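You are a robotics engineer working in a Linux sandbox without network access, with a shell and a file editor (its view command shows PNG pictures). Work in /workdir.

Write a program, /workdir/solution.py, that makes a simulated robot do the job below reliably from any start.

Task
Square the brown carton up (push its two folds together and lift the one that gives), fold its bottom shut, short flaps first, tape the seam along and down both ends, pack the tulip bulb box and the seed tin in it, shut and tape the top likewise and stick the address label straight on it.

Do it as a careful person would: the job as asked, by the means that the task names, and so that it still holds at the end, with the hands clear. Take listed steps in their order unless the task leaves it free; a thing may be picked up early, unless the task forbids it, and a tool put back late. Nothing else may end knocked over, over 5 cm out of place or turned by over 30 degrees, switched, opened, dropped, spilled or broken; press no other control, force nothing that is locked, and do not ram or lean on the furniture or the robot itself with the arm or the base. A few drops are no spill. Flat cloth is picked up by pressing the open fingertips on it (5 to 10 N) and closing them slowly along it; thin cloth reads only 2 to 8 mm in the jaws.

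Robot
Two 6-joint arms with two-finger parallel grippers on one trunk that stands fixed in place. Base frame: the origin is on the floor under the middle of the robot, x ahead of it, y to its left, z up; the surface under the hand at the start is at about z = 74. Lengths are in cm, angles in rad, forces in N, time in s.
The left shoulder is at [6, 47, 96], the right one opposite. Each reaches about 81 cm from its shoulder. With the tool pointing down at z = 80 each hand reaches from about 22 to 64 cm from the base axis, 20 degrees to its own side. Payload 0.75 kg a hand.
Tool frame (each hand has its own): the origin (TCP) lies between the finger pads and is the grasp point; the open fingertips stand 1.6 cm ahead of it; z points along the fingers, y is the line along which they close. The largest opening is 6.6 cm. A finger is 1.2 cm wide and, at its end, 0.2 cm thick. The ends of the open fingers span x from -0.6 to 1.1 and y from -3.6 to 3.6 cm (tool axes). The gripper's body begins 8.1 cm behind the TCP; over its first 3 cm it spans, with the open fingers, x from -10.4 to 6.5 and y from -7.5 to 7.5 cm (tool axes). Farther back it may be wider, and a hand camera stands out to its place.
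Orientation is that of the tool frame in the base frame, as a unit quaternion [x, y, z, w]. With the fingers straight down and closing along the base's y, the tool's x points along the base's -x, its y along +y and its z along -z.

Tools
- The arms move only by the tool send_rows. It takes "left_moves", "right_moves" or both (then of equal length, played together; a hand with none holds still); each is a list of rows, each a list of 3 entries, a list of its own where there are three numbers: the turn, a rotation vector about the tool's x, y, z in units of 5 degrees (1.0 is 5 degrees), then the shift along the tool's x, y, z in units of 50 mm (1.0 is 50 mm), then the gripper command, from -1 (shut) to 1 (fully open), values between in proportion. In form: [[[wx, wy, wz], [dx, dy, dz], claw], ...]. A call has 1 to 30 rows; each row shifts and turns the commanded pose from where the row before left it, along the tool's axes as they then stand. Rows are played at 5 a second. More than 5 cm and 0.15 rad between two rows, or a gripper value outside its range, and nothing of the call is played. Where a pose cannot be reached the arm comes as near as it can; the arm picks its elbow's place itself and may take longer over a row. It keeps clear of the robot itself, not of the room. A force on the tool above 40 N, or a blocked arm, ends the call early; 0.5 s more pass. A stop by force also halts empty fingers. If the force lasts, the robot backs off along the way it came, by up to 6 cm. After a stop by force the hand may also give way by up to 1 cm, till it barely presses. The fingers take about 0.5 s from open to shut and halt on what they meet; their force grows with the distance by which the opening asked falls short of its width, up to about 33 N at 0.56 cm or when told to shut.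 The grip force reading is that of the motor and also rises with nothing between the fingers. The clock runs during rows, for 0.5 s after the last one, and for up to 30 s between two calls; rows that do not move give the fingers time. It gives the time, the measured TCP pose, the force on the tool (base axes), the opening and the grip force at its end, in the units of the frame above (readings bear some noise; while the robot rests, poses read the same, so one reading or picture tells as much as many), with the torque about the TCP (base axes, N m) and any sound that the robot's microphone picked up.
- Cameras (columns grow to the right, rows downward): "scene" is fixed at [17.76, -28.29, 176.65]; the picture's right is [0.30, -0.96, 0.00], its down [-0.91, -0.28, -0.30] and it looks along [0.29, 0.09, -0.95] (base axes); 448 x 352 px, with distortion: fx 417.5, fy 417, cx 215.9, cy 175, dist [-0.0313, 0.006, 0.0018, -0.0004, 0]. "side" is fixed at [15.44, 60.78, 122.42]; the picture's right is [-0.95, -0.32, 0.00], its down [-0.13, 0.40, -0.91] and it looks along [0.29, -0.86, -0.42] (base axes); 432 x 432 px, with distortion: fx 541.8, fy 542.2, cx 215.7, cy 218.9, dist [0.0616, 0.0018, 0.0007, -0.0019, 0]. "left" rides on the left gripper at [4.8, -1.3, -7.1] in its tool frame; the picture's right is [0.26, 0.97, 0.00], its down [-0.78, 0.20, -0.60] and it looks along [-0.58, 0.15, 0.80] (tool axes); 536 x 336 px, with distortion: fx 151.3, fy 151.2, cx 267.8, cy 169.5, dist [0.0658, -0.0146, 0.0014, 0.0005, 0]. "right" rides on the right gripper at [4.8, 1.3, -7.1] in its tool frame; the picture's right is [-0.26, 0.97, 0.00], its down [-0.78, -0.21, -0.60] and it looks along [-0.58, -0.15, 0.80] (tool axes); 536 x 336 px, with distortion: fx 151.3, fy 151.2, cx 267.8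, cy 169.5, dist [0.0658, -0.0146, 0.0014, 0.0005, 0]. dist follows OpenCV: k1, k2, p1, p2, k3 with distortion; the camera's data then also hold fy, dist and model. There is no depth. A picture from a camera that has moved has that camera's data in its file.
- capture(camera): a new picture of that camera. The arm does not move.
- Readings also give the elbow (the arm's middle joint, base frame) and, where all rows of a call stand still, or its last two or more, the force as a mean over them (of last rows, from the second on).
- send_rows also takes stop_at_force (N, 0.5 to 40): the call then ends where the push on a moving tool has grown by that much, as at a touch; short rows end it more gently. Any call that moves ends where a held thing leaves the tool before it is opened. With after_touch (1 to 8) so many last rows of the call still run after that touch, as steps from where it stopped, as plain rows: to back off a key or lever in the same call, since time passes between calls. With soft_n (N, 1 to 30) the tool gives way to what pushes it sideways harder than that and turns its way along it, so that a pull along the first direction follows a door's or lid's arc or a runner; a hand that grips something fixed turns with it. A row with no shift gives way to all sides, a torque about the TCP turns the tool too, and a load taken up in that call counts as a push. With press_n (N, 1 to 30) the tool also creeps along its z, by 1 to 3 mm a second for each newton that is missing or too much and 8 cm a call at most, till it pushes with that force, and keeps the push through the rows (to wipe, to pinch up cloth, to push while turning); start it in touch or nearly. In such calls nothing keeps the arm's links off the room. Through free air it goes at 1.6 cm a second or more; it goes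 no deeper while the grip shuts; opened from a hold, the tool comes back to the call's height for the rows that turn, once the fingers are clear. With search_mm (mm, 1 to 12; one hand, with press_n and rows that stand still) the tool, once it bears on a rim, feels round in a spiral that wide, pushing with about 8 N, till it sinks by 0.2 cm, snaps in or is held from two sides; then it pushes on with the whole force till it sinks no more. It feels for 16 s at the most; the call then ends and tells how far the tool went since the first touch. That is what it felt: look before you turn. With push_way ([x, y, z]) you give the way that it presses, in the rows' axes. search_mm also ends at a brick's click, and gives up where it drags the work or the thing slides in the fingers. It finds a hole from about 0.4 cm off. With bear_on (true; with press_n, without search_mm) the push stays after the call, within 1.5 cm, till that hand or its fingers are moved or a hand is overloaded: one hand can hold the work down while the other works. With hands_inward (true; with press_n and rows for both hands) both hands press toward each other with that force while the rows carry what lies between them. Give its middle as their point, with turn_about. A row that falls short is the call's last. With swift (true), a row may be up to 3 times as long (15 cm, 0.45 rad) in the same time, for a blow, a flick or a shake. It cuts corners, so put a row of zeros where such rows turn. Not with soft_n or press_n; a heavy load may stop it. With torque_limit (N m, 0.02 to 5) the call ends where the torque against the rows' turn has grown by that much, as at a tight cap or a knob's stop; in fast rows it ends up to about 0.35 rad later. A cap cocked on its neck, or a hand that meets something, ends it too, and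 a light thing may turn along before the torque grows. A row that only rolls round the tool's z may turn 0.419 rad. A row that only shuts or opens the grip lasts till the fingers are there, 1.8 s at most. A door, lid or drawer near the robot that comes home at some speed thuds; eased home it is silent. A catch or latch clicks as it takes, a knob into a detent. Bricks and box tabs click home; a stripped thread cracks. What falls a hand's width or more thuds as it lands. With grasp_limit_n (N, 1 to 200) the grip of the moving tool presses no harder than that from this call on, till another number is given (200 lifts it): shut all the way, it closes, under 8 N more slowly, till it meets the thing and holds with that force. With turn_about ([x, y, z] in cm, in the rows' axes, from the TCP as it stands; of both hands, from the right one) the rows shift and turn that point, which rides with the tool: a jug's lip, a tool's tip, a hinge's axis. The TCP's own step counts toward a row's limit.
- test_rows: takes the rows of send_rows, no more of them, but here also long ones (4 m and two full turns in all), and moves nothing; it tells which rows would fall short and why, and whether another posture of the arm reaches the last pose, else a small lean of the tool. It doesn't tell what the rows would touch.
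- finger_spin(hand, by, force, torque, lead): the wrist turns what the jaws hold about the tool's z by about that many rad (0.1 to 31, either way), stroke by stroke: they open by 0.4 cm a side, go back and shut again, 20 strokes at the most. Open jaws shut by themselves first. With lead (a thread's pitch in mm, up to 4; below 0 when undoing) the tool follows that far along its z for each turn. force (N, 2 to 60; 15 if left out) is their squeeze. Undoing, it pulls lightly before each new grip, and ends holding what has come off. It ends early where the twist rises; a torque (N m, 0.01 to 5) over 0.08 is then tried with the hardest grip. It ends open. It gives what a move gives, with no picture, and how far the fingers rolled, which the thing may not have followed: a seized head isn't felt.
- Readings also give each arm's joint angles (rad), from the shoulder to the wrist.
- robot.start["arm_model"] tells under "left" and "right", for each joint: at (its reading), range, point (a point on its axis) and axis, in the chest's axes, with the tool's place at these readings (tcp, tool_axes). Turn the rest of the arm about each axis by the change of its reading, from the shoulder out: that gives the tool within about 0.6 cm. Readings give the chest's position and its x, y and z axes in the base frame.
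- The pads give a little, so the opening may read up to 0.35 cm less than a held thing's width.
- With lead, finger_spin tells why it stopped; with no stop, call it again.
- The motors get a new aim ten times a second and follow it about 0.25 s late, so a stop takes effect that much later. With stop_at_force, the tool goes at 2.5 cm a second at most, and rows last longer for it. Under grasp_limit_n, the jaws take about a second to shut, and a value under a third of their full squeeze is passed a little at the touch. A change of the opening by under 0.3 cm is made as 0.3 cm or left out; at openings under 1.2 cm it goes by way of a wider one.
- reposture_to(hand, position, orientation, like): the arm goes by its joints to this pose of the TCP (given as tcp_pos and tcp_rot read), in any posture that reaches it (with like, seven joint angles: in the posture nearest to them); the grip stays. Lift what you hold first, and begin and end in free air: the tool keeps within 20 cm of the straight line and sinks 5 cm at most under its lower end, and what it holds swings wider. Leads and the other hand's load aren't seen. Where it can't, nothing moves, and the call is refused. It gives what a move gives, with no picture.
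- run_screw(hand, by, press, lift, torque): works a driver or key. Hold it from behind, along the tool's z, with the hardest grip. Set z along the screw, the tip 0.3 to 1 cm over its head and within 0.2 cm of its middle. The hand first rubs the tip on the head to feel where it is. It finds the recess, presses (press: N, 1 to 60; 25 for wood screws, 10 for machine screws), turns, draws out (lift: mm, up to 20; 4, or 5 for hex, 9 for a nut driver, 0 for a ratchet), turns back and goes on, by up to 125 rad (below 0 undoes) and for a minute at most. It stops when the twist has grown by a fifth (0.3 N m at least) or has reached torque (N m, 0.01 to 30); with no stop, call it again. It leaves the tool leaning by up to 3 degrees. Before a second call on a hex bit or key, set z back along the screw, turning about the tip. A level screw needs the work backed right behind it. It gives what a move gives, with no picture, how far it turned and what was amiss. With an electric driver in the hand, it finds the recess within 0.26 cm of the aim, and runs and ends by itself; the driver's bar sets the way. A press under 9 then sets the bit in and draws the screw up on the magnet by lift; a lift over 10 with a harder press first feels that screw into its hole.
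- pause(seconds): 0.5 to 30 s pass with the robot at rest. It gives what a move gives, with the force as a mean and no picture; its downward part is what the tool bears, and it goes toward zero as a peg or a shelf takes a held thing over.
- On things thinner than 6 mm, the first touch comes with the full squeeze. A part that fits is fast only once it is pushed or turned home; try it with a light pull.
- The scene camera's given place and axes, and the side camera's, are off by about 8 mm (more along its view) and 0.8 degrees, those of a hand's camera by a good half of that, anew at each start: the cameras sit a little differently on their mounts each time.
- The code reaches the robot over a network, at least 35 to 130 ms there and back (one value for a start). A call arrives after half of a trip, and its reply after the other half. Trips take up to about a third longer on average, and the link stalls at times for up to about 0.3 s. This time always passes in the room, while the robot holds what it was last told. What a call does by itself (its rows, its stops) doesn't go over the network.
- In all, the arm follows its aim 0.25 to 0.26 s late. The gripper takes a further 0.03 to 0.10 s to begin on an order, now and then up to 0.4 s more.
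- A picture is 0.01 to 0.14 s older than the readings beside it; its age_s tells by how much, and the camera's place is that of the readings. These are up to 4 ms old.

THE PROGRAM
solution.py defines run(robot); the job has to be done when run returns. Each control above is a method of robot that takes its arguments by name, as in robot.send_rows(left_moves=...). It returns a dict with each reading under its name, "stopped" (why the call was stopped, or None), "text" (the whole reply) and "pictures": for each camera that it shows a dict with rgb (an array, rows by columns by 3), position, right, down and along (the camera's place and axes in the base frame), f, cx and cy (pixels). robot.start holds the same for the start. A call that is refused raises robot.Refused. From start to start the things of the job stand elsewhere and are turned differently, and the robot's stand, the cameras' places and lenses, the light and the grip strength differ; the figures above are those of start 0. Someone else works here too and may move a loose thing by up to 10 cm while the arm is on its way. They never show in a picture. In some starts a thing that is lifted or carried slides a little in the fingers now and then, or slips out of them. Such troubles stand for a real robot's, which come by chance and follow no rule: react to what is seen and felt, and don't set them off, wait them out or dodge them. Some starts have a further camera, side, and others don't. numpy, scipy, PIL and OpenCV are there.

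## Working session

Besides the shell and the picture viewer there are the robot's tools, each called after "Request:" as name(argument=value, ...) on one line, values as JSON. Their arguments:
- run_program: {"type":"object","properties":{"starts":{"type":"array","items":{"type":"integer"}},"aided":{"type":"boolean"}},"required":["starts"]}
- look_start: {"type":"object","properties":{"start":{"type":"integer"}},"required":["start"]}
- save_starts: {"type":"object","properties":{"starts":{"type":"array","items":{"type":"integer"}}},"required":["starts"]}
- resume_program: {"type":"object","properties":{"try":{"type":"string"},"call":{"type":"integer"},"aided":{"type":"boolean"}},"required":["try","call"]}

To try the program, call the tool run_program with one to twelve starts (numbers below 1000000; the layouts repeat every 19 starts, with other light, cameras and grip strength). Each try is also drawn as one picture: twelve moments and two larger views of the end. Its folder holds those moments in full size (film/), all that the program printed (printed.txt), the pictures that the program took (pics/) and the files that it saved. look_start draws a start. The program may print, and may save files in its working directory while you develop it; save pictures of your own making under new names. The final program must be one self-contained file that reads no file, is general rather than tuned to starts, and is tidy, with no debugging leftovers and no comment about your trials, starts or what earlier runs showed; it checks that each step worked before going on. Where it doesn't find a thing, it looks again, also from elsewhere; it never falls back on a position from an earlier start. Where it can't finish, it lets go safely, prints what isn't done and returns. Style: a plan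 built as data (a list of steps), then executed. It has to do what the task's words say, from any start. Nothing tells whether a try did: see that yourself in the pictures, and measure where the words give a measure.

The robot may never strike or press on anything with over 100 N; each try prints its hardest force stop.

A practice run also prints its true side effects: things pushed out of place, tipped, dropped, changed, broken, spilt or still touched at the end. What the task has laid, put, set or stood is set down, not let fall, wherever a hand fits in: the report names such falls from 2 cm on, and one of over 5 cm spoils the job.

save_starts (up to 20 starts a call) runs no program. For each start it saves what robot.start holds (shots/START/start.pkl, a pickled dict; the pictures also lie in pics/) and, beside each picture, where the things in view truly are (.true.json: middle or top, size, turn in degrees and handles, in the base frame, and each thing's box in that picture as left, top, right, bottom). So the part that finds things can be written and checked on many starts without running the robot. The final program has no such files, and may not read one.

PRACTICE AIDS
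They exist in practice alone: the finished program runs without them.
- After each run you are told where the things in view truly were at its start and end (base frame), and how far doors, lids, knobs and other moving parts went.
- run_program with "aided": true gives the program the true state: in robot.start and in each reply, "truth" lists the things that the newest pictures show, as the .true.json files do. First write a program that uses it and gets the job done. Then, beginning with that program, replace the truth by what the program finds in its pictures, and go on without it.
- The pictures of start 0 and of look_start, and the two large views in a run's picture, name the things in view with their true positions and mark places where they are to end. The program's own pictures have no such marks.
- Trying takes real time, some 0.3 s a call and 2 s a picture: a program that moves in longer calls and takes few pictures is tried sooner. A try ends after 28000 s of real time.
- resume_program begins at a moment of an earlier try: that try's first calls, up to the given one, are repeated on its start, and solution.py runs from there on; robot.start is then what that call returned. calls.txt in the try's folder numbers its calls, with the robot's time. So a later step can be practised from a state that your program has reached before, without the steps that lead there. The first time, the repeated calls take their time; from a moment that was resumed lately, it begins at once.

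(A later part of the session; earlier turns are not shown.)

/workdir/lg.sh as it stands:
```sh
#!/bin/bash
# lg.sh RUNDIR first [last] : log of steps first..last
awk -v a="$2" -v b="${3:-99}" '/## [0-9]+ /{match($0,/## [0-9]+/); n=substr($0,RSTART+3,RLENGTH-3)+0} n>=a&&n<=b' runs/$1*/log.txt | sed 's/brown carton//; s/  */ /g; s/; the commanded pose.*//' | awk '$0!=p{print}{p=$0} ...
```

Request:
run_program(starts=[292,304,306,192,307,317], aided=true)

```text
start 292: the program ran to its end; ended at 463 s after 294 calls; force stops 0; side effects: none; picture: runs/148_start292/film.png
truly, at the start (base frame, cm): brown carton middle [35.8, -10.6, 74.2], turned -88.0 degrees; tulip bulb box middle [29.3, 10.2, 77.5], turned 1.0 degrees; brown carton inside top [31.4, -10.8, 81.8], turned -88.0 degrees; seed tin middle [27.2, 18.5, 77.7], turned -98.0 degrees; address label middle [48.2, 11.4, 81.5], turned -112.0 degrees; label feeder middle [50.6, 10.4, 77.7], turned -112.0 degrees; brown carton left wall middle [35.7, -7.6, 74.8], turned to 2.0 degrees (shut 90.0, open 0.0); brown carton left top flap middle [44.2, -7.2, 74.8], turned to 0.0 degrees (shut 90.0, open 0.0); brown carton left bottom flap middle [27.2, -7.9, 74.8], turned to 0.0 degrees (shut 90.0, open 0.0); brown carton front bottom flap middle [26.9, -10.9, 74.2], turned to 0.0 degrees (shut 90.0, open 0.0); brown carton front top flap middle [44.7, -10.2, 74.2], turned to 0.0 degrees (shut 90.0, open 0.0); brown carton back bottom flap middle [27.5, -25.9, 75.1], turned to 0.0 degrees (shut 90.0, open 0.0); brown carton back wall middle [36.4, -25.6, 75.1], turned to 178.0 degrees (shut 90.0, open 0.0); brown carton right bottom flap middle [28.0, -28.9, 74.4], turned to -0.0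 degrees (shut 90.0, open 0.0); brown carton right wall middle [36.5, -28.6, 74.4], turned to 2.0 degrees (shut 90.0, open 0.0); brown carton back top flap middle [45.3, -25.2, 75.1], turned to 0.0 degrees (shut 90.0, open 0.0)
truly, at the end (base frame, cm): brown carton middle [31.8, -19.8, 86.6], turned -54.0 degrees; tulip bulb box middle [39.6, 32.2, 77.5], turned 1.0 degrees; brown carton inside top [38.0, -15.3, 91.1], turned -54.0 degrees; seed tin middle [25.8, 32.2, 77.7], turned -99.0 degrees; address label middle [48.2, 11.4, 81.5], turned -112.0 degrees; red tape gun middle [35.7, -49.0, 76.9], turned 19.0 degrees; brown carton front bottom flap middle [31.1, -20.3, 95.4], turned to -13.3 degrees (shut 90.0, open 0.0)
truly, parts that move: brown carton left wall turns from 90 (shut) to 0 (open) degrees: 2 at the start, 2 to 135 on the way, 95.4 at the end; brown carton left top flap turns from 90 (shut) to 0 (open) degrees: 0 at the start, -0.9 to 0 on the way, -0.8 at the end; brown carton left bottom flap turns from 90 (shut) to 0 (open) degrees: 0 at the start, 0 to 13.9 on the way, 1.3 at the end; brown carton front bottom flap turns from 90 (shut) to 0 (open) degrees: 0 at the start, -31.3 to 0 on the way, -13.3 at the end; brown carton front top flap turns from 90 (shut) to 0 (open) degrees: 0 at the start, -3.3 to 1.2 on the way, 0.1 at the end; brown carton back bottom flap turns from 90 (shut) to 0 (open) degrees: 0 at the start, -11 to 2.1 on the way, 0.1 at the end; brown carton back wall turns from 90 (shut) to 0 (open) degrees: 178 at the start, 45 to 178 on the way, 84.6 at the end; brown carton right bottom flap turns from 90 (shut) to 0 (open) degrees: -0 at the start, -0 to 57.1 on the way, 28 at the end
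Trouble with 'fold the bottom's far long flap': the standing carton is not to be seen
Trouble with 'fold the bottom's far long flap': the standing carton is not to be seen
Trouble with 'fold the bottom's far long flap': the standing carton is not to be seen
Trouble with 'fold the bottom's far long flap': the standing carton is not to be seen
GAVE UP at 9

start 304: the program ran to its end; ended at 465 s after 290 calls; force stops 0; side effects: order carton back bottom is still touched; order carton front bottom is still touched; picture: runs/148_start304/film.png
truly, at the start (base frame, cm): brown carton middle [43.0, -22.6, 74.2], turned -95.0 degrees; tulip bulb box middle [40.0, 0.1, 77.5], turned 1.0 degrees; brown carton inside top [38.6, -22.2, 81.8], turned -95.0 degrees; seed tin middle [44.1, 11.4, 77.7], turned -57.0 degrees; address label middle [60.1, -1.1, 81.5], turned -90.0 degrees; brown carton back bottom flap middle [33.0, -36.8, 75.1], turned to 0.0 degrees (shut 90.0, open 0.0); brown carton front bottom flap middle [34.2, -21.8, 74.2], turned to 0.0 degrees (shut 90.0, open 0.0); brown carton left bottom flap middle [34.8, -18.9, 74.8], turned to 0.0 degrees (shut 90.0, open 0.0); brown carton back wall middle [41.8, -37.5, 75.1], turned to 178.0 degrees (shut 90.0, open 0.0); brown carton left wall middle [43.3, -19.6, 74.8], turned to 2.0 degrees (shut 90.0, open 0.0); brown carton right bottom flap middle [33.1, -39.8, 74.4], turned to -0.0 degrees (shut 90.0, open 0.0); brown carton right wall middle [41.6, -40.5, 74.4], turned to 2.0 degrees (shut 90.0, open 0.0); label feeder middle [62.7, -1.1, 77.7], turned -90.0 degrees; brown carton left top flap middle [51.7, -20.2, 74.8], turned to 0.0 degrees (shut 90.0, open 0.0); brown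 carton back top flap middle [50.7, -38.2, 75.1], turned to 0.0 degrees (shut 90.0, open 0.0); brown carton front top flap middle [51.9, -23.3, 74.2], turned to 0.0 degrees (shut 90.0, open 0.0)
truly, at the end (base frame, cm): brown carton middle [31.1, -15.3, 86.6], turned -59.0 degrees; tulip bulb box middle [52.1, 25.5, 77.5], turned 1.0 degrees; brown carton inside top [37.6, -11.3, 91.1], turned -59.0 degrees; seed tin middle [52.4, 15.5, 77.7], turned -57.0 degrees; address label middle [60.1, -1.1, 81.5], turned -90.0 degrees; brown carton right bottom flap middle [41.4, -17.2, 91.3], turned to 90.0 degrees (shut 90.0, open 0.0); brown carton back bottom flap middle [41.2, -9.6, 91.7], turned to 90.3 degrees (shut 90.0, open 0.0); brown carton front bottom flap middle [34.3, -13.3, 91.7], turned to 90.3 degrees (shut 90.0, open 0.0); brown carton right wall middle [43.3, -20.5, 86.6], turned to 88.3 degrees (shut 90.0, open 0.0); brown carton back wall middle [44.4, -7.6, 86.6], turned to 91.7 degrees (shut 90.0, open 0.0); brown carton left bottom flap middle [34.1, -5.6, 91.3], turned to 90.0 degrees (shut 90.0, open 0.0); brown carton right top flap middle [43.3, -20.6, 78.2], turned to -0.0 degrees (shut 90.0, open 0.0); brown carton left wall middle [32.2, -2.3, 86.6], turned to 88.3 degrees (shut 90.0, open 0.0); brown carton back top flap middle [44.5, -7.6, 77.8], turned to -0.7 degrees (shut 90.0, open 0.0); brown carton front top flap middle [31.2, -15.2, 77.8], turned to 2.3 degrees (shut 90.0, open 0.0); brown carton left top flap middle [32.2, -2.3, 78.1], turned to 0.0 degrees (shut 90.0, open 0.0)
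truly, parts that move: brown carton back bottom flap turns from 90 (shut) to 0 (open) degrees: 0 at the start, -6.5 to 90.4 on the way, 90.3 at the end; brown carton front bottom flap turns from 90 (shut) to 0 (open) degrees: 0 at the start, -1.5 to 90.3 on the way, 90.3 at the end; brown carton left bottom flap turns from 90 (shut) to 0 (open) degrees: 0 at the start, 0 to 98.5 on the way, 90 at the end; brown carton back wall turns from 90 (shut) to 0 (open) degrees: 178 at the start, 53.9 to 178 on the way, 91.7 at the end; brown carton left wall turns from 90 (shut) to 0 (open) degrees: 2 at the start, 2 to 126.1 on the way, 88.3 at the end; brown carton right bottom flap turns from 90 (shut) to 0 (open) degrees: -0 at the start, -0 to 130.8 on the way, 90 at the end; brown carton right wall turns from 90 (shut) to 0 (open) degrees: 2 at the start, 2 to 126.1 on the way, 88.3 at the end; brown carton left top flap turns from 90 (shut) to 0 (open) degrees: 0 at the start, 0 to 0 on the way, 0 at the end

start 306: the program ran to its end; ended at 548 s after 336 calls; force stops 0; side effects: order carton back bottom is still touched; order carton front bottom is still touched; picture: runs/148_start306/film.png
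truly, at the start (base frame, cm): brown carton middle [38.5, -20.2, 74.2], turned -79.0 degrees; tulip bulb box middle [35.2, -0.4, 77.5], turned 172.0 degrees; brown carton inside top [34.1, -21.0, 81.8], turned -79.0 degrees; seed tin middle [40.1, 13.6, 77.7], turned 23.0 degrees; address label middle [47.0, 0.7, 81.5], turned -97.0 degrees; label feeder middle [49.6, 0.4, 77.7], turned -97.0 degrees; brown carton left bottom flap middle [29.6, -18.8, 74.8], turned to 0.0 degrees (shut 90.0, open 0.0); brown carton front bottom flap middle [29.8, -21.8, 74.2], turned to 0.0 degrees (shut 90.0, open 0.0); brown carton back bottom flap middle [32.5, -36.6, 75.1], turned to 0.0 degrees (shut 90.0, open 0.0); brown carton left wall middle [38.0, -17.2, 74.8], turned to 2.0 degrees (shut 90.0, open 0.0); brown carton back wall middle [41.2, -34.9, 75.1], turned to 178.0 degrees (shut 90.0, open 0.0); brown carton right bottom flap middle [33.4, -39.5, 74.4], turned to -0.0 degrees (shut 90.0, open 0.0); brown carton right wall middle [41.8, -37.9, 74.4], turned to 2.0 degrees (shut 90.0, open 0.0); brown carton left top flap middle [46.3, -15.7, 74.8], turned to 0.0 degrees (shut 90.0, open 0.0); brown carton front top flap middle [47.2, -18.6, 74.2], turned to 0.0 degrees (shut 90.0, open 0.0); brown carton back top flap middle [50.0, -33.3, 75.1], turned to 0.0 degrees (shut 90.0, open 0.0)
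truly, at the end (base frame, cm): brown carton middle [27.0, -19.0, 86.6], turned -57.0 degrees; tulip bulb box middle [49.5, 22.2, 77.5], turned 171.0 degrees; brown carton inside top [33.4, -14.9, 91.1], turned -57.0 degrees; seed tin middle [40.1, 13.6, 77.7], turned 23.0 degrees; address label middle [47.0, 0.7, 81.5], turned -97.0 degrees; brown carton right bottom flap middle [37.3, -20.7, 91.3], turned to 90.0 degrees (shut 90.0, open 0.0); brown carton back bottom flap middle [36.9, -13.1, 91.7], turned to 90.3 degrees (shut 90.0, open 0.0); brown carton front bottom flap middle [30.2, -16.9, 91.7], turned to 90.3 degrees (shut 90.0, open 0.0); brown carton right wall middle [39.3, -24.0, 86.6], turned to 88.6 degrees (shut 90.0, open 0.0); brown carton back wall middle [40.1, -11.0, 86.6], turned to 91.4 degrees (shut 90.0, open 0.0); brown carton left bottom flap middle [29.7, -9.3, 91.3], turned to 90.0 degrees (shut 90.0, open 0.0); brown carton right top flap middle [39.3, -24.0, 78.2], turned to -0.0 degrees (shut 90.0, open 0.0); brown carton left wall middle [27.8, -6.0, 86.6], turned to 88.6 degrees (shut 90.0, open 0.0); brown carton back top flap middle [40.1, -11.0, 77.8], turned to 0.2 degrees (shut 90.0, open 0.0); brown carton front top flap middle [27.1, -18.9, 77.8], turned to 2.4 degrees (shut 90.0, open 0.0); brown carton left top flap middle [27.8, -6.0, 78.2], turned to 0.0 degrees (shut 90.0, open 0.0)
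truly, parts that move: brown carton left bottom flap turns from 90 (shut) to 0 (open) degrees: 0 at the start, 0 to 93.3 on the way, 90 at the end; brown carton front bottom flap turns from 90 (shut) to 0 (open) degrees: 0 at the start, -13.9 to 90.3 on the way, 90.3 at the end; brown carton back bottom flap turns from 90 (shut) to 0 (open) degrees: 0 at the start, -11.1 to 90.5 on the way, 90.3 at the end; brown carton left wall turns from 90 (shut) to 0 (open) degrees: 2 at the start, 2 to 130.6 on the way, 88.6 at the end; brown carton back wall turns from 90 (shut) to 0 (open) degrees: 178 at the start, 49.4 to 178 on the way, 91.4 at the end; brown carton right bottom flap turns from 90 (shut) to 0 (open) degrees: -0 at the start, -0 to 135 on the way, 90 at the end; brown carton right wall turns from 90 (shut) to 0 (open) degrees: 2 at the start, 2 to 130.6 on the way, 88.6 at the end; brown carton left top flap turns from 90 (shut) to 0 (open) degrees: 0 at the start, 0 to 0 on the way, 0 at the end
Trouble with 'slide the flat carton to where there is room': the flat carton did not come along
Trouble with 'push the folds together and lift one': the fold did not give

start 192: the program ran to its end; ended at 481 s after 299 calls; force stops 0; side effects: order carton back bottom is still touched; order carton front bottom is still touched; picture: runs/148_start192/film.png
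truly, at the start (base frame, cm): brown carton middle [38.5, -20.2, 74.2], turned -79.0 degrees; tulip bulb box middle [35.2, -0.4, 77.5], turned 172.0 degrees; brown carton inside top [34.1, -21.0, 81.8], turned -79.0 degrees; seed tin middle [40.1, 13.6, 77.7], turned 23.0 degrees; address label middle [47.0, 0.7, 81.5], turned -97.0 degrees; brown carton back wall middle [41.3, -34.9, 75.1], turned to 178.0 degrees (shut 90.0, open 0.0); brown carton back bottom flap middle [32.5, -36.6, 75.1], turned to 0.0 degrees (shut 90.0, open 0.0); brown carton right wall middle [41.8, -37.9, 74.4], turned to 2.0 degrees (shut 90.0, open 0.0); brown carton right bottom flap middle [33.5, -39.5, 74.4], turned to -0.0 degrees (shut 90.0, open 0.0); brown carton back top flap middle [50.0, -33.3, 75.1], turned to 0.0 degrees (shut 90.0, open 0.0); label feeder middle [49.6, 0.4, 77.7], turned -97.0 degrees; brown carton right top flap middle [50.2, -36.3, 74.4], turned to -0.0 degrees (shut 90.0, open 0.0); brown carton left bottom flap middle [29.6, -18.8, 74.8], turned to 0.0 degrees (shut 90.0, open 0.0); red tape gun middle [39.4, -52.8, 76.9], turned -2.0 degrees; brown carton left wall middle [38.0, -17.2, 74.8], turned to 2.0 degrees (shut 90.0, open 0.0); brown carton front bottom flap middle [29.8, -21.8, 74.2], turned to 0.0 degrees (shut 90.0, open 0.0)
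truly, at the end (base frame, cm): brown carton middle [25.7, -14.8, 86.6], turned -67.0 degrees; tulip bulb box middle [49.4, 22.3, 77.5], turned 172.0 degrees; brown carton inside top [32.8, -11.8, 91.1], turned -67.0 degrees; seed tin middle [40.1, 13.6, 77.7], turned 23.0 degrees; address label middle [47.0, 0.7, 81.5], turned -97.0 degrees; brown carton right bottom flap middle [35.7, -18.3, 91.3], turned to 90.0 degrees (shut 90.0, open 0.0); brown carton back bottom flap middle [36.5, -10.7, 91.7], turned to 90.3 degrees (shut 90.0, open 0.0); brown carton front bottom flap middle [29.2, -13.3, 91.7], turned to 89.9 degrees (shut 90.0, open 0.0); brown carton right wall middle [37.1, -21.8, 86.6], turned to 88.1 degrees (shut 90.0, open 0.0); brown carton back wall middle [40.0, -9.2, 86.6], turned to 91.9 degrees (shut 90.0, open 0.0); brown carton left bottom flap middle [30.1, -5.7, 91.3], turned to 90.0 degrees (shut 90.0, open 0.0); brown carton right top flap middle [37.1, -21.9, 78.1], turned to -0.0 degrees (shut 90.0, open 0.0); brown carton left wall middle [28.7, -2.2, 86.6], turned to 88.1 degrees (shut 90.0, open 0.0); brown carton front top flap middle [25.8, -14.8, 77.8], turned to 1.8 degrees (shut 90.0, open 0.0); brown carton back top flap middle [40.0, -9.2, 77.8], turned to -0.2 degrees (shut 90.0, open 0.0); brown carton left top flap middle [28.7, -2.2, 78.2], turned to 0.0 degrees (shut 90.0, open 0.0)
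truly, parts that move: brown carton back wall turns from 90 (shut) to 0 (open) degrees: 178 at the start, 49 to 178 on the way, 91.9 at the end; brown carton back bottom flap turns from 90 (shut) to 0 (open) degrees: 0 at the start, -11 to 90.3 on the way, 90.3 at the end; brown carton right wall turns from 90 (shut) to 0 (open) degrees: 2 at the start, 2 to 131 on the way, 88.1 at the end; brown carton right bottom flap turns from 90 (shut) to 0 (open) degrees: -0 at the start, -0 to 128.9 on the way, 90 at the end; brown carton back top flap turns from 90 (shut) to 0 (open) degrees: 0 at the start, -0.7 to 0.5 on the way, -0.2 at the end; brown carton right top flap turns from 90 (shut) to 0 (open) degrees: -0 at the start, -0 to -0 on the way, -0 at the end; brown carton left bottom flap turns from 90 (shut) to 0 (open) degrees: 0 at the start, 0 to 95.6 on the way, 90 at the end; brown carton left wall turns from 90 (shut) to 0 (open) degrees: 2 at the start, 2 to 131 on the way, 88.1 at the end
Trouble with 'slide the flat carton to where there is room': the flat carton did not come along

start 307: the program ran to its end; ended at 507 s after 313 calls; force stops 0; side effects: order carton back bottom is still touched; order carton front bottom is still touched; picture: runs/148_start307/film.png
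truly, at the start (base frame, cm): tulip bulb box middle [36.4, 3.7, 77.5], turned 53.0 degrees; brown carton inside top [44.4, -15.0, 81.8], turned -101.0 degrees; seed tin middle [31.9, 22.2, 77.7], turned -168.0 degrees; address label middle [52.2, 4.2, 81.5], turned -99.0 degrees; brown carton left bottom flap middle [41.0, -11.2, 74.8], turned to 0.0 degrees (shut 90.0, open 0.0); brown carton front bottom flap middle [40.0, -14.1, 74.2], turned to 0.0 degrees (shut 90.0, open 0.0); brown carton back bottom flap middle [37.1, -28.8, 75.1], turned to 0.0 degrees (shut 90.0, open 0.0); brown carton left wall middle [49.3, -12.9, 74.8], turned to 2.0 degrees (shut 90.0, open 0.0); brown carton right bottom flap middle [36.9, -31.9, 74.4], turned to -0.0 degrees (shut 90.0, open 0.0); brown carton back wall middle [45.8, -30.6, 75.1], turned to 178.0 degrees (shut 90.0, open 0.0); brown carton right wall middle [45.2, -33.5, 74.4], turned to 2.0 degrees (shut 90.0, open 0.0); brown carton left top flap middle [57.7, -14.5, 74.8], turned to 0.0 degrees (shut 90.0, open 0.0); label feeder middle [54.7, 3.8, 77.7], turned -99.0 degrees; brown carton front top flap middle [57.5, -17.6, 74.2], turned to 0.0 degrees (shut 90.0, open 0.0); brown carton back top flap middle [54.6, -32.3, 75.1], turned to 0.0 degrees (shut 90.0, open 0.0)
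truly, at the end (base frame, cm): brown carton middle [30.5, -15.8, 86.6], turned -59.0 degrees; tulip bulb box middle [52.0, 17.8, 77.5], turned -8.0 degrees; brown carton inside top [37.1, -11.9, 91.1], turned -59.0 degrees; seed tin middle [31.8, 29.7, 77.7], turned -168.0 degrees; address label middle [52.2, 4.2, 81.5], turned -99.0 degrees; brown carton right bottom flap middle [40.7, -17.9, 91.3], turned to 90.0 degrees (shut 90.0, open 0.0); brown carton back bottom flap middle [40.5, -10.1, 91.7], turned to 90.3 degrees (shut 90.0, open 0.0); brown carton front bottom flap middle [33.8, -13.9, 91.7], turned to 90.3 degrees (shut 90.0, open 0.0); brown carton right wall middle [42.6, -21.2, 86.6], turned to 89.4 degrees (shut 90.0, open 0.0); brown carton back wall middle [43.8, -8.1, 86.6], turned to 90.6 degrees (shut 90.0, open 0.0); brown carton left bottom flap middle [33.6, -6.1, 91.3], turned to 90.0 degrees (shut 90.0, open 0.0); brown carton right top flap middle [42.6, -21.2, 78.2], turned to -0.0 degrees (shut 90.0, open 0.0); brown carton left wall middle [31.7, -2.8, 86.6], turned to 89.4 degrees (shut 90.0, open 0.0); brown carton front top flap middle [30.6, -15.8, 77.8], turned to 2.6 degrees (shut 90.0, open 0.0); brown carton back top flap middle [43.8, -8.1, 77.8], turned to 0.0 degrees (shut 90.0, open 0.0); brown carton left top flap middle [31.7, -2.8, 78.1], turned to 0.0 degrees (shut 90.0, open 0.0)
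truly, parts that move: brown carton left bottom flap turns from 90 (shut) to 0 (open) degrees: 0 at the start, 0 to 95.8 on the way, 90 at the end; brown carton front bottom flap turns from 90 (shut) to 0 (open) degrees: 0 at the start, -0.7 to 90.3 on the way, 90.3 at the end; brown carton back bottom flap turns from 90 (shut) to 0 (open) degrees: 0 at the start, -10.7 to 90.4 on the way, 90.3 at the end; brown carton left wall turns from 90 (shut) to 0 (open) degrees: 2 at the start, 2 to 135 on the way, 89.4 at the end; brown carton right bottom flap turns from 90 (shut) to 0 (open) degrees: -0 at the start, -0 to 130.2 on the way, 90 at the end; brown carton back wall turns from 90 (shut) to 0 (open) degrees: 178 at the start, 45 to 178 on the way, 90.6 at the end; brown carton right wall turns from 90 (shut) to 0 (open) degrees: 2 at the start, 2 to 135 on the way, 89.4 at the end; brown carton left top flap turns from 90 (shut) to 0 (open) degrees: 0 at the start, 0 to 0 on the way, 0 at the end
Trouble with 'slide the flat carton to where there is room': the flat carton did not come along

start 317: the program ran to its end; ended at 489 s after 303 calls; force stops 0; side effects: order carton back bottom is still touched; order carton front bottom is still touched; picture: runs/148_start317/film.png
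truly, at the start (base frame, cm): brown carton middle [30.0, -22.0, 74.2], turned -90.0 degrees; tulip bulb box middle [24.3, -0.1, 77.5], turned -107.0 degrees; brown carton inside top [25.5, -22.0, 81.8], turned -90.0 degrees; seed tin middle [35.9, 10.0, 77.7], turned -171.0 degrees; address label middle [44.0, 1.5, 81.5], turned -90.0 degrees; label feeder middle [46.6, 1.5, 77.7], turned -90.0 degrees; brown carton back top flap middle [38.9, -37.0, 75.1], turned to 0.0 degrees (shut 90.0, open 0.0); brown carton front top flap middle [38.9, -22.0, 74.2], turned to 0.0 degrees (shut 90.0, open 0.0); brown carton left top flap middle [38.5, -19.0, 74.8], turned to 0.0 degrees (shut 90.0, open 0.0); brown carton back wall middle [30.0, -37.0, 75.1], turned to 178.0 degrees (shut 90.0, open 0.0); brown carton left wall middle [30.0, -19.0, 74.8], turned to 2.0 degrees (shut 90.0, open 0.0); brown carton right top flap middle [38.5, -40.0, 74.4], turned to -0.0 degrees (shut 90.0, open 0.0); brown carton right wall middle [30.0, -40.0, 74.4], turned to 2.0 degrees (shut 90.0, open 0.0); brown carton back bottom flap middle [21.1, -37.0, 75.1], turned to 0.0 degrees (shut 90.0, open 0.0); brown carton left bottom flap middle [21.5, -19.0, 74.8], turned to 0.0 degrees (shut 90.0, open 0.0); brown carton front bottom flap middle [21.1, -22.0, 74.2], turned to 0.0 degrees (shut 90.0, open 0.0)
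truly, at the end (base frame, cm): brown carton middle [23.3, -17.4, 86.6], turned -70.0 degrees; tulip bulb box middle [45.7, 17.9, 77.5], turned -107.0 degrees; brown carton inside top [30.5, -14.9, 91.1], turned -70.0 degrees; seed tin middle [38.0, 26.1, 77.7], turned -171.0 degrees; address label middle [44.0, 1.5, 81.5], turned -90.0 degrees; brown carton right bottom flap middle [32.9, -21.4, 91.3], turned to 90.0 degrees (shut 90.0, open 0.0); brown carton back bottom flap middle [34.2, -13.7, 91.7], turned to 90.3 degrees (shut 90.0, open 0.0); brown carton front bottom flap middle [26.9, -16.1, 91.7], turned to 90.3 degrees (shut 90.0, open 0.0); brown carton right wall middle [34.2, -25.0, 86.6], turned to 89.3 degrees (shut 90.0, open 0.0); brown carton back wall middle [37.8, -12.4, 86.6], turned to 90.7 degrees (shut 90.0, open 0.0); brown carton left bottom flap middle [28.2, -8.5, 91.3], turned to 90.0 degrees (shut 90.0, open 0.0); brown carton right top flap middle [34.2, -25.0, 78.2], turned to -0.0 degrees (shut 90.0, open 0.0); brown carton left wall middle [27.0, -4.9, 86.6], turned to 89.3 degrees (shut 90.0, open 0.0); brown carton back top flap middle [37.9, -12.4, 77.8], turned to -0.3 degrees (shut 90.0, open 0.0); brown carton front top flap middle [23.5, -17.4, 77.8], turned to 2.6 degrees (shut 90.0, open 0.0); brown carton left top flap middle [27.0, -4.9, 78.2], turned to 1.2 degrees (shut 90.0, open 0.0)
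truly, parts that move: brown carton back top flap turns from 90 (shut) to 0 (open) degrees: 0 at the start, -0.8 to 2.8 on the way, -0.3 at the end; brown carton front top flap turns from 90 (shut) to 0 (open) degrees: 0 at the start, -0.5 to 2.8 on the way, 2.6 at the end; brown carton left top flap turns from 90 (shut) to 0 (open) degrees: 0 at the start, 0 to 3.4 on the way, 1.2 at the end; brown carton back wall turns from 90 (shut) to 0 (open) degrees: 178 at the start, 45.1 to 178 on the way, 90.7 at the end; brown carton left wall turns from 90 (shut) to 0 (open) degrees: 2 at the start, 2 to 134.9 on the way, 89.3 at the end; brown carton right top flap turns from 90 (shut) to 0 (open) degrees: -0 at the start, -0 to -0 on the way, -0 at the end; brown carton right wall turns from 90 (shut) to 0 (open) degrees: 2 at the start, 2 to 134.9 on the way, 89.3 at the end; brown carton back bottom flap turns from 90 (shut) to 0 (open) degrees: 0 at the start, -11.3 to 90.4 on the way, 90.3 at the end
```

```bash
cd /workdir && for s in 292 304 306 192 307 317; do W=110 ./lg.sh 148_start$s 8 8 | grep -v " tip \|^##\|^==" | sed 's/ez=.*//; s/| wall.*//'; echo; done
```

```text
 see standing carton (35.9,-11.3,-61) [ 7.5 1.4 -0.1 -1.1 0.8 -0. 0. ] m=0.74 #212 
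 backB=-3 frontB=-13 leftB=14 leftW=110 rightB=37 c=[ 37.2 -12.2 86.6] yaw=-61 
 backT=8 frontB=-31 frontT=-3 leftW=113 rightB=57 c=[ 38.2 -12.2 86.6] yaw=-60 
 see standing carton (37.4,-14.7,-116) [30.8 -0. 0.1 53. 53. 0. 0. ] m=0.38 #228 | frontB=-13 wall [ 7.1 -2.8 
 see standing carton (36.1,-16.1,-71) [-3.2 -0.1 0. 53. 53. 0. -0. ] m=0.60 #234 | frontB=-13 wall [ 2. -5.3 -

 see standing carton (38.4,-10.7,-62) [15.8 1.5 1.1 1. 0.2 0.1 -0. ] m=0.83 #209 
 leftB=40 leftW=86 rightB=40 c=[ 38.2 -11.5 86.6] yaw=-56 
 leftB=85 leftW=87 rightB=87 c=[ 38.3 -11.4 86.6] yaw=-57 
 see standing carton (38.5,-10.6,-59) [ 3.1 0.1 0.1 53. 53. 0.2 0. ] m=0.86 #224 

 see standing carton (34.1,-12.4,-69) [ 8.5 -0. 1.5 2. 1. -0. 0.2] m=0.84 #254 
 frontB=-8 leftB=26 leftW=99 rightB=44 c=[ 33.8 -13.8 86.6] yaw=-60 
 backB=-3 frontB=-14 leftB=61 leftW=94 rightB=78 c=[ 33.8 -13.9 86.6] yaw=-58 
 see standing carton (34.2,-14.7,-59) [ 5.8 -0. 0.1 53. 53. 0.1 0.1] m=0.89 #270 | frontB=-8 rightB=40 wall [-

 see standing carton (33.4,-12.3,-69) [10.1 -0. -2. 2.1 -1.3 -0. 0.1] m=0.89 #213 
 frontB=-6 leftB=36 leftW=94 rightB=41 c=[ 33.3 -12.5 86.6] yaw=-67 
 frontB=-8 leftB=77 leftW=93 rightB=84 c=[ 33.2 -12.6 86.6] yaw=-66 
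 see standing carton (33.2,-12.2,-70) [ 2.4 0. -2.8 53. 53. -0. 0.1] m=0.86 #229 

 see standing carton (37.4,-11.2,-63) [ 1.5 0.4 0.2 2.3 -1.1 -0. 0. ] m=0.83 #231 
 leftB=42 leftW=93 rightB=39 c=[ 37.1 -11.3 86.6] yaw=-61 
 leftB=82 leftW=92 rightB=88 c=[ 37. -11.3 86.6] yaw=-61 
 see standing carton (37.9,-11.4,-60) [-0.1 0.3 0.1 53. 53. -0. 0. ] m=0.77 #247 

 see standing carton (31.2,-14.8,-75) [ 1.7 0. 1.2 0.1 0.9 -0. 0.1] m=0.95 #213 
 leftB=43 leftW=93 rightB=42 c=[ 30.8 -14.7 86.6] yaw=-73 
 leftB=92 leftW=92 rightB=90 c=[ 30.7 -14.8 86.6] yaw=-72 
 see standing carton (31.1,-14.8,-70) [-1.1 -0. 0.5 53. 53. -0. 0. ] m=0.94 #229 | rightB=47 c=[ 30.8 -14.9 86
```

```bash
cd /workdir && wc -l src/* && grep -n "def " src/60_close.py src/85_steps.py
```

```text
   219 src/10_geometry.py
   265 src/20_rig.py
   252 src/30_camera.py
   102 src/35_fit.py
   118 src/40_things.py
   212 src/45_job.py
   224 src/55_square.py
   207 src/60_close.py
   262 src/65_tape.py
   199 src/70_pack.py
    99 src/75_label.py
   225 src/80_plan.py
   304 src/85_steps.py
  2688 total
src/60_close.py:5:def beside_flap(angle, radius, off):
src/60_close.py:10:def at_short_flap(box, side, angle, az, pitch, off=0.4, up=0):
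src/60_close.py:15:def at_far_flap(box, angle, off=0.5, back=0):
src/60_close.py:22:def across_seam(box):
src/60_close.py:26:def round_gun(box):
src/60_close.py:30:def beside_seam(box):
src/60_close.py:35:def crease_short_flaps(job):
src/60_close.py:40:    def hand(side, angle, off=0.5, up=0):
src/60_close.py:45:    def go(*stages, push=0, **options):
src/60_close.py:62:def pin_short_flaps(job):
src/60_close.py:66:    def left(angle, off=0.4, up=0):
src/60_close.py:69:    def right(angle, off=0.4, up=0):
src/60_close.py:72:    def wedge(z, roll=-90, s=0):
src/60_close.py:75:    def level():
src/60_close.py:79:    def spread(z):
src/60_close.py:120:def fold_far_flap(job):
src/60_close.py:124:    def lag():
src/60_close.py:127:    def stroke():
src/60_close.py:156:def catch_far_flap(job):
src/60_close.py:170:def fold_near_flap(job, force):
src/60_close.py:173:    def right(angle, off=0.4):
src/60_close.py:190:def shift_hold(rig, hand, way, force, grip=1):
src/60_close.py:199:def hand_over_flaps(job):
src/85_steps.py:5:def calibrate(job):
src/85_steps.py:15:def take_stock(job):
src/85_steps.py:29:def clear_way(job, item):
src/85_steps.py:36:def place_carton(job):
src/85_steps.py:37:    def off():
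src/85_steps.py:40:    def good():
src/85_steps.py:51:def open_carton(job):
src/85_steps.py:60:def square_carton(job):
src/85_steps.py:67:def raise_carton(job):
src/85_steps.py:74:def bring_carton(job, stage, within=2):
src/85_steps.py:93:def fold_short_flaps(job, stage):
src/85_steps.py:103:def fold_first_long_flap(job, stage):
src/85_steps.py:114:def fold_second_long_flap(job):
src/85_steps.py:130:def fetch_gun(job):
src/85_steps.py:137:def tape_seam(job):
src/85_steps.py:147:def put_gun_back(job):
src/85_steps.py:164:def turn_carton(job):
src/85_steps.py:171:def pack_item(job, item):
src/85_steps.py:172:    def contents():
src/85_steps.py:175:    def inside():
src/85_steps.py:190:def clear_feeder(job):
src/85_steps.py:197:def fetch_label(job):
src/85_steps.py:207:def label_carton(job):
src/85_steps.py:248:def back_off(rig, arm):
src/85_steps.py:259:def let_go(job, hands):
src/85_steps.py:278:def carry_out(job, plan, done=0):
src/85_steps.py:299:def run(robot):
```

```bash
cd /workdir && cat src/60_close.py
```

```text
# ---------------------------------------------------------------- folding an end shut

def beside_flap(angle, radius, off):
    """How far inward and up from its crease a point lies that is off the outside of a bent flap."""
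    return radius * sin(angle) - off * cos(angle), radius * cos(angle) + off * sin(angle)


def at_short_flap(box, side, angle, az, pitch, off=0.4, up=0):
    inward, z = beside_flap(angle, np.interp(angle, (30, 75, 135, 160), (6.3, 4.0, 3.5, 3.3)), off)
    return box.tool(side * (LONG - inward), 0, z - 0.4 + up, 90 + 90 * side + az, pitch, 90 * side)


def at_far_flap(box, angle, off=0.5, back=0):
    inward, z = beside_flap(angle, np.interp(angle, (30, 90), (6.2, 5.5)), off)
    flat = np.interp(angle, (30, 85), (0, 1))  # at first, the finger's shank keeps off the flap's corner
    pose = box.tool(-5.2 - back, WIDE - inward, z, 14 * flat - 41, 26, -13 * flat)
    return shifted(pose, 3.4 * pose.R[:, 1])


def across_seam(box):
    return box.tool(6.6, -1, 0.4, -35, 28)


def round_gun(box):
    return box.tool(5.5, 9.5, 0.4, -18, 28)


def beside_seam(box):
    pose = box.tool(1, 5.7, 0.4, -42, 28)
    return shifted(pose, -box.way(np.clip(stretch("left", pose) - 57.5, 0, 4)))


def crease_short_flaps(job):
    """Fold both short flaps in at once, so that the pushes cancel; the spread fingertips keep the walls square."""
    rig, box = job.rig, job.box
    skew = np.sign(job.shear) * (abs(job.shear) > 4.5)  # then the jaws straddle the sharp corners, or the walls slide aside

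    def hand(side, angle, off=0.5, up=0):
        inward, z = beside_flap(angle, np.interp(angle, (60, 96), (6.2, 4.6)), off)
        s, t = LONG - inward - 0.6 * abs(skew), skew * (WIDE - 3 + 0.45 * off - 0.35 * up)
        return box.tool(side * s, side * t, z - 0.4 + up, 90 + 90 * side + 10 * skew, 60)

    def go(*stages, push=0, **options):
        rig.move(left=[hand(-1, *stage) for stage in stages], right=[hand(1, *stage) for stage in stages],
                 push={"left": box.way(push), "right": box.way(-push)}, **options)

    rig.left.grip = rig.right.grip = 1
    rig.fly(**{name: [hand(side, 0, 3, 8), hand(side, 0, 2), hand(side, 96)] for name, side in zip(HANDS, (-1, 1))})
    go((0, 2))
    rig.settle(*HANDS)
    go((0, 0.8), step=1.3)
    go((16,), push=3, step=1)
    go((32,), (48,), push=2.5, step=1)
    job.trace("box")
    go((64,), (80,), (96,), step=1, hold=5)
    job.trace("box")
    go((60, 1), (40, 2.5, 2), (0, 4, 10), step=2)


def pin_short_flaps(job):
    """Overbend the right short flap, hold the left one, and wedge the right fingers between their tips."""
    rig, box = job.rig, job.box

    def left(angle, off=0.4, up=0):
        return at_short_flap(box, -1, angle, -25, np.interp(angle, (45, 100), (20, 25)), off, up)

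    def right(angle, off=0.4, up=0):
        return at_short_flap(box, 1, angle, 0, np.interp(angle, (110, 150), (60, 78)), off, up)

    def wedge(z, roll=-90, s=0):
        return box.tool(s, -3.9, z, 180, 90, roll)

    def level():
        """The wedge with the flaps level: the narrower the jaws, the farther up the tapered fingers the flaps are."""
        return wedge(max(rig.right.width - 6.55, -2.45))

    def spread(z):
        """Open the jaws between the flaps' tips till they stall or the flaps lift the hand; give their width."""
        rig.jaws(right=grip_for(3.6))
        rig.move(right=wedge(z), step=1)
        rig.settle("right")
        height = rig.right.pose.p[2]
        for width in np.arange(3.92, 6.6, 0.32):
            before = rig.right.width
            rig.jaws(rows=1, right=grip_for(width))
            if rig.right.width - before < 0.17 or rig.right.pose.p[2] > height + 0.3:
                break
        job.trace("az", z, width, rig.right.width, rig.right.pose.p[2] - height)
        return rig.right.width

    over = [wedge(9, 90, 5), wedge(9, 0, 5), wedge(9, -90, 5), wedge(5), wedge(2)]
    rig.left.grip = rig.right.grip = -1
    rig.fly(left=[left(45, 1, 8), left(100), at_far_flap(box, 0, 2.5, 12), at_far_flap(box, 90),
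                  across_seam(box), beside_seam(box)],
            right=[right(45, 1, 10), right(150), *over, wedge(-2)])
    rig.move(left=left(40, 1, 1), right=right(40, 1, 1))
    rig.settle(*HANDS, within=0.25)
    angles = range(60, 151, 15)
    rig.move(step=1, hold=15, push={"left": -7 * Z},
             left=[left(min(angle, 100)) for angle in angles], right=[right(angle) for angle in angles])
    rig.move(left=left(82), push={"left": -3 * Z})
    rig.move(right=[right(120), right(90, 1.5), right(70, 2, 1), *over], swing=0.14)
    rig.settle("right")
    expect(spread(-0.3) < 5.6 or spread(-1.1) < 5.9, "the fingers did not catch the short flaps")
    width = rig.right.width
    rig.jaws(rows=1, right=grip_for(width - 0.35))
    rig.jaws(rows=1, right=grip_for(width + 0.08))
    rig.move(right=level(), step=0.5, hold=1, push={"right": -4 * Z})
    for _ in range(3):
        above = rig.right.pose.p[2] - level().p[2]
        if above > 0.15:
            rig.move(right=shifted(rig.right.target, -min(above, 0.5) * Z), hold=1)
    rig.move(right=level())
    expect(rig.right.pose.p[2] < level().p[2] + 0.8, "the short flaps did not go down")
    rig.move(left=[left(80, 1.2), shifted(left(80, 1.7), box.way(-8))], push={"left": 0 * Z})


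def fold_far_flap(job):
    """One left finger folds the far long flap; the other then hooks the far wall."""
    rig, box, wedge = job.rig, job.box, job.rig.right.target

    def lag():
        return box.R.T @ (rig.left.pose.p - rig.left.target.p)

    def stroke():
        """Tell whether the flap went down; where it jams, the right hand's camera makes more room for it."""
        rig.move(left=at_far_flap(box, 0, 2))
        rig.settle("left")
        rig.move(left=at_far_flap(box, 0))
        for angle in (20, 45, 70, 90):
            rig.move(left=at_far_flap(box, angle), right=rig.right.target, step=0.7,
                     push={"left": -9 * box.way(0, cos(angle), sin(angle)), "right": box.way(0, 5 * cos(angle), -4)})
            job.trace("az", angle, lag())
            if lag()[1] > 0.9:  # a short flap that stands too high is in the way
                sink = np.clip(box.local(tip_of(rig.right.pose))[2] - max(rig.right.width - 7, -2.7), 0, 0.45)
                rig.move(right=shifted(rig.right.target, -sink * Z), hold=4)
            if norm(lag()) > 2.8 or angle >= 70 and (norm(lag()) > 2 or lag()[2] < -1):
                rig.move(left=rig.left.pose, right=shifted(wedge, box.way(0, -0.6, 0.3)), step=1,
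                         push={"left": 0 * Z, "right": -4 * Z})
                rig.move(left=[shifted(rig.left.target, box.way(-4, 0, 8)), shifted(at_far_flap(box, 0, 2), 4 * Z)], step=1.5)
                return False
        return True

    rig.move(left=[at_far_flap(box, 0, 2.5, back) for back in (12, 3)], grip={"left": 1})
    job.flaps = STRAINED
    expect(stroke() or stroke(), "the far flap did not fold")
    job.flaps = AJAR
    rig.press(left=-13 * Z)
    rig.jaws(rows=2, right=-0.5)
    rig.move(right=[shifted(rig.right.target, box.way(*by)) for by in ((0, 0, 2), (0, -0.5, 5), (8, 0, 14))],
             step=1.5, push={"right": 0 * Z})


def catch_far_flap(job):
    """Press the folded far flap down again, while the right fingers keep the carton from sliding away."""
    rig, box = job.rig, job.box
    way = [at_far_flap(box, angle) for angle in (20, 45, 70, 90)]
    backing = best_way(rig.right, ([box.tool(-4, -WIDE - off, z, az, pitch) for off, z in ((2.5, 9), (2.5, -2), (0.6, -2))]
                                   for pitch, az in product((45, 35), (105, 120, 90))))
    rig.left.grip, rig.right.grip = 1, -1
    rig.fly(left=[shifted(way[0], 6 * Z), *way, across_seam(box), beside_seam(box)], right=backing)
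    rig.move(right=backing[1:], step=1.5)
    rig.move(left=way, step=1, push={"left": -5 * Z})
    rig.press(left=-13 * Z)
    rig.move(right=backing[::-1], step=1.5)


def fold_near_flap(job, force):
    rig, box = job.rig, job.box

    def right(angle, off=0.4):
        inward, z = beside_flap(angle, np.interp(angle, (10, 90), (6.5, 4.5)), off)
        return box.tool(0, inward + 3.3 - WIDE, z, 180, 55)

    rig.right.grip = 1
    rig.fly(right=[shifted(right(0, 2.8), box.way(2, 0, 10)), right(0, 2.8), right(90)])
    rig.move(right=right(0, 2.8))
    rig.settle("right")
    rig.move(right=right(0))
    hook = rig.left.target
    for angle in (20, 45, 70, 90):
        rig.move(left=hook, right=right(angle), step=0.7,
                 push={"left": box.way(0, -1.2 * force * cos(angle), -13),
                       "right": force * box.way(0, cos(angle), -sin(angle))})
    rig.press(right=-14 * Z)


def shift_hold(rig, hand, way, force, grip=1):
    """Lift a hand off the carton, take it over the poses of way, and press it down at the last."""
    rig.press(rows=1, **{hand: 0 * Z})
    rig.move(grip={hand: grip}, **{hand: [shifted(pose, 2.3 * Z) for pose in (rig.arms[hand].target, *way)]})
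    rig.settle(hand, within=0.25)
    rig.move(step=1, **{hand: way[-1]})
    rig.press(rows=3, **{hand: -force * Z})


def hand_over_flaps(job):
    """Hand over hand, till the left fingers hold both flaps near the right end."""
    rig, box = job.rig, job.box
    shift_hold(rig, "left", [box.tool(-6, 0, 0.4, -25, 26)], 15)
    shift_hold(rig, "right", [box.tool(9.7, 0.6, 0.4, 180, 50)], 14)
    card, hole = job.cover("card", box.moved(t=-2.2), 2, 1.4)
    expect(card > 2 * hole, "the gap between the short flaps still shows")
    shift_hold(rig, "left", [across_seam(box)], 20)
    rig.move(right=[shifted(rig.right.target, box.way(*by)) for by in ((0, 0, 2), (8, 0, 14))], push={"right": 0 * Z})
```

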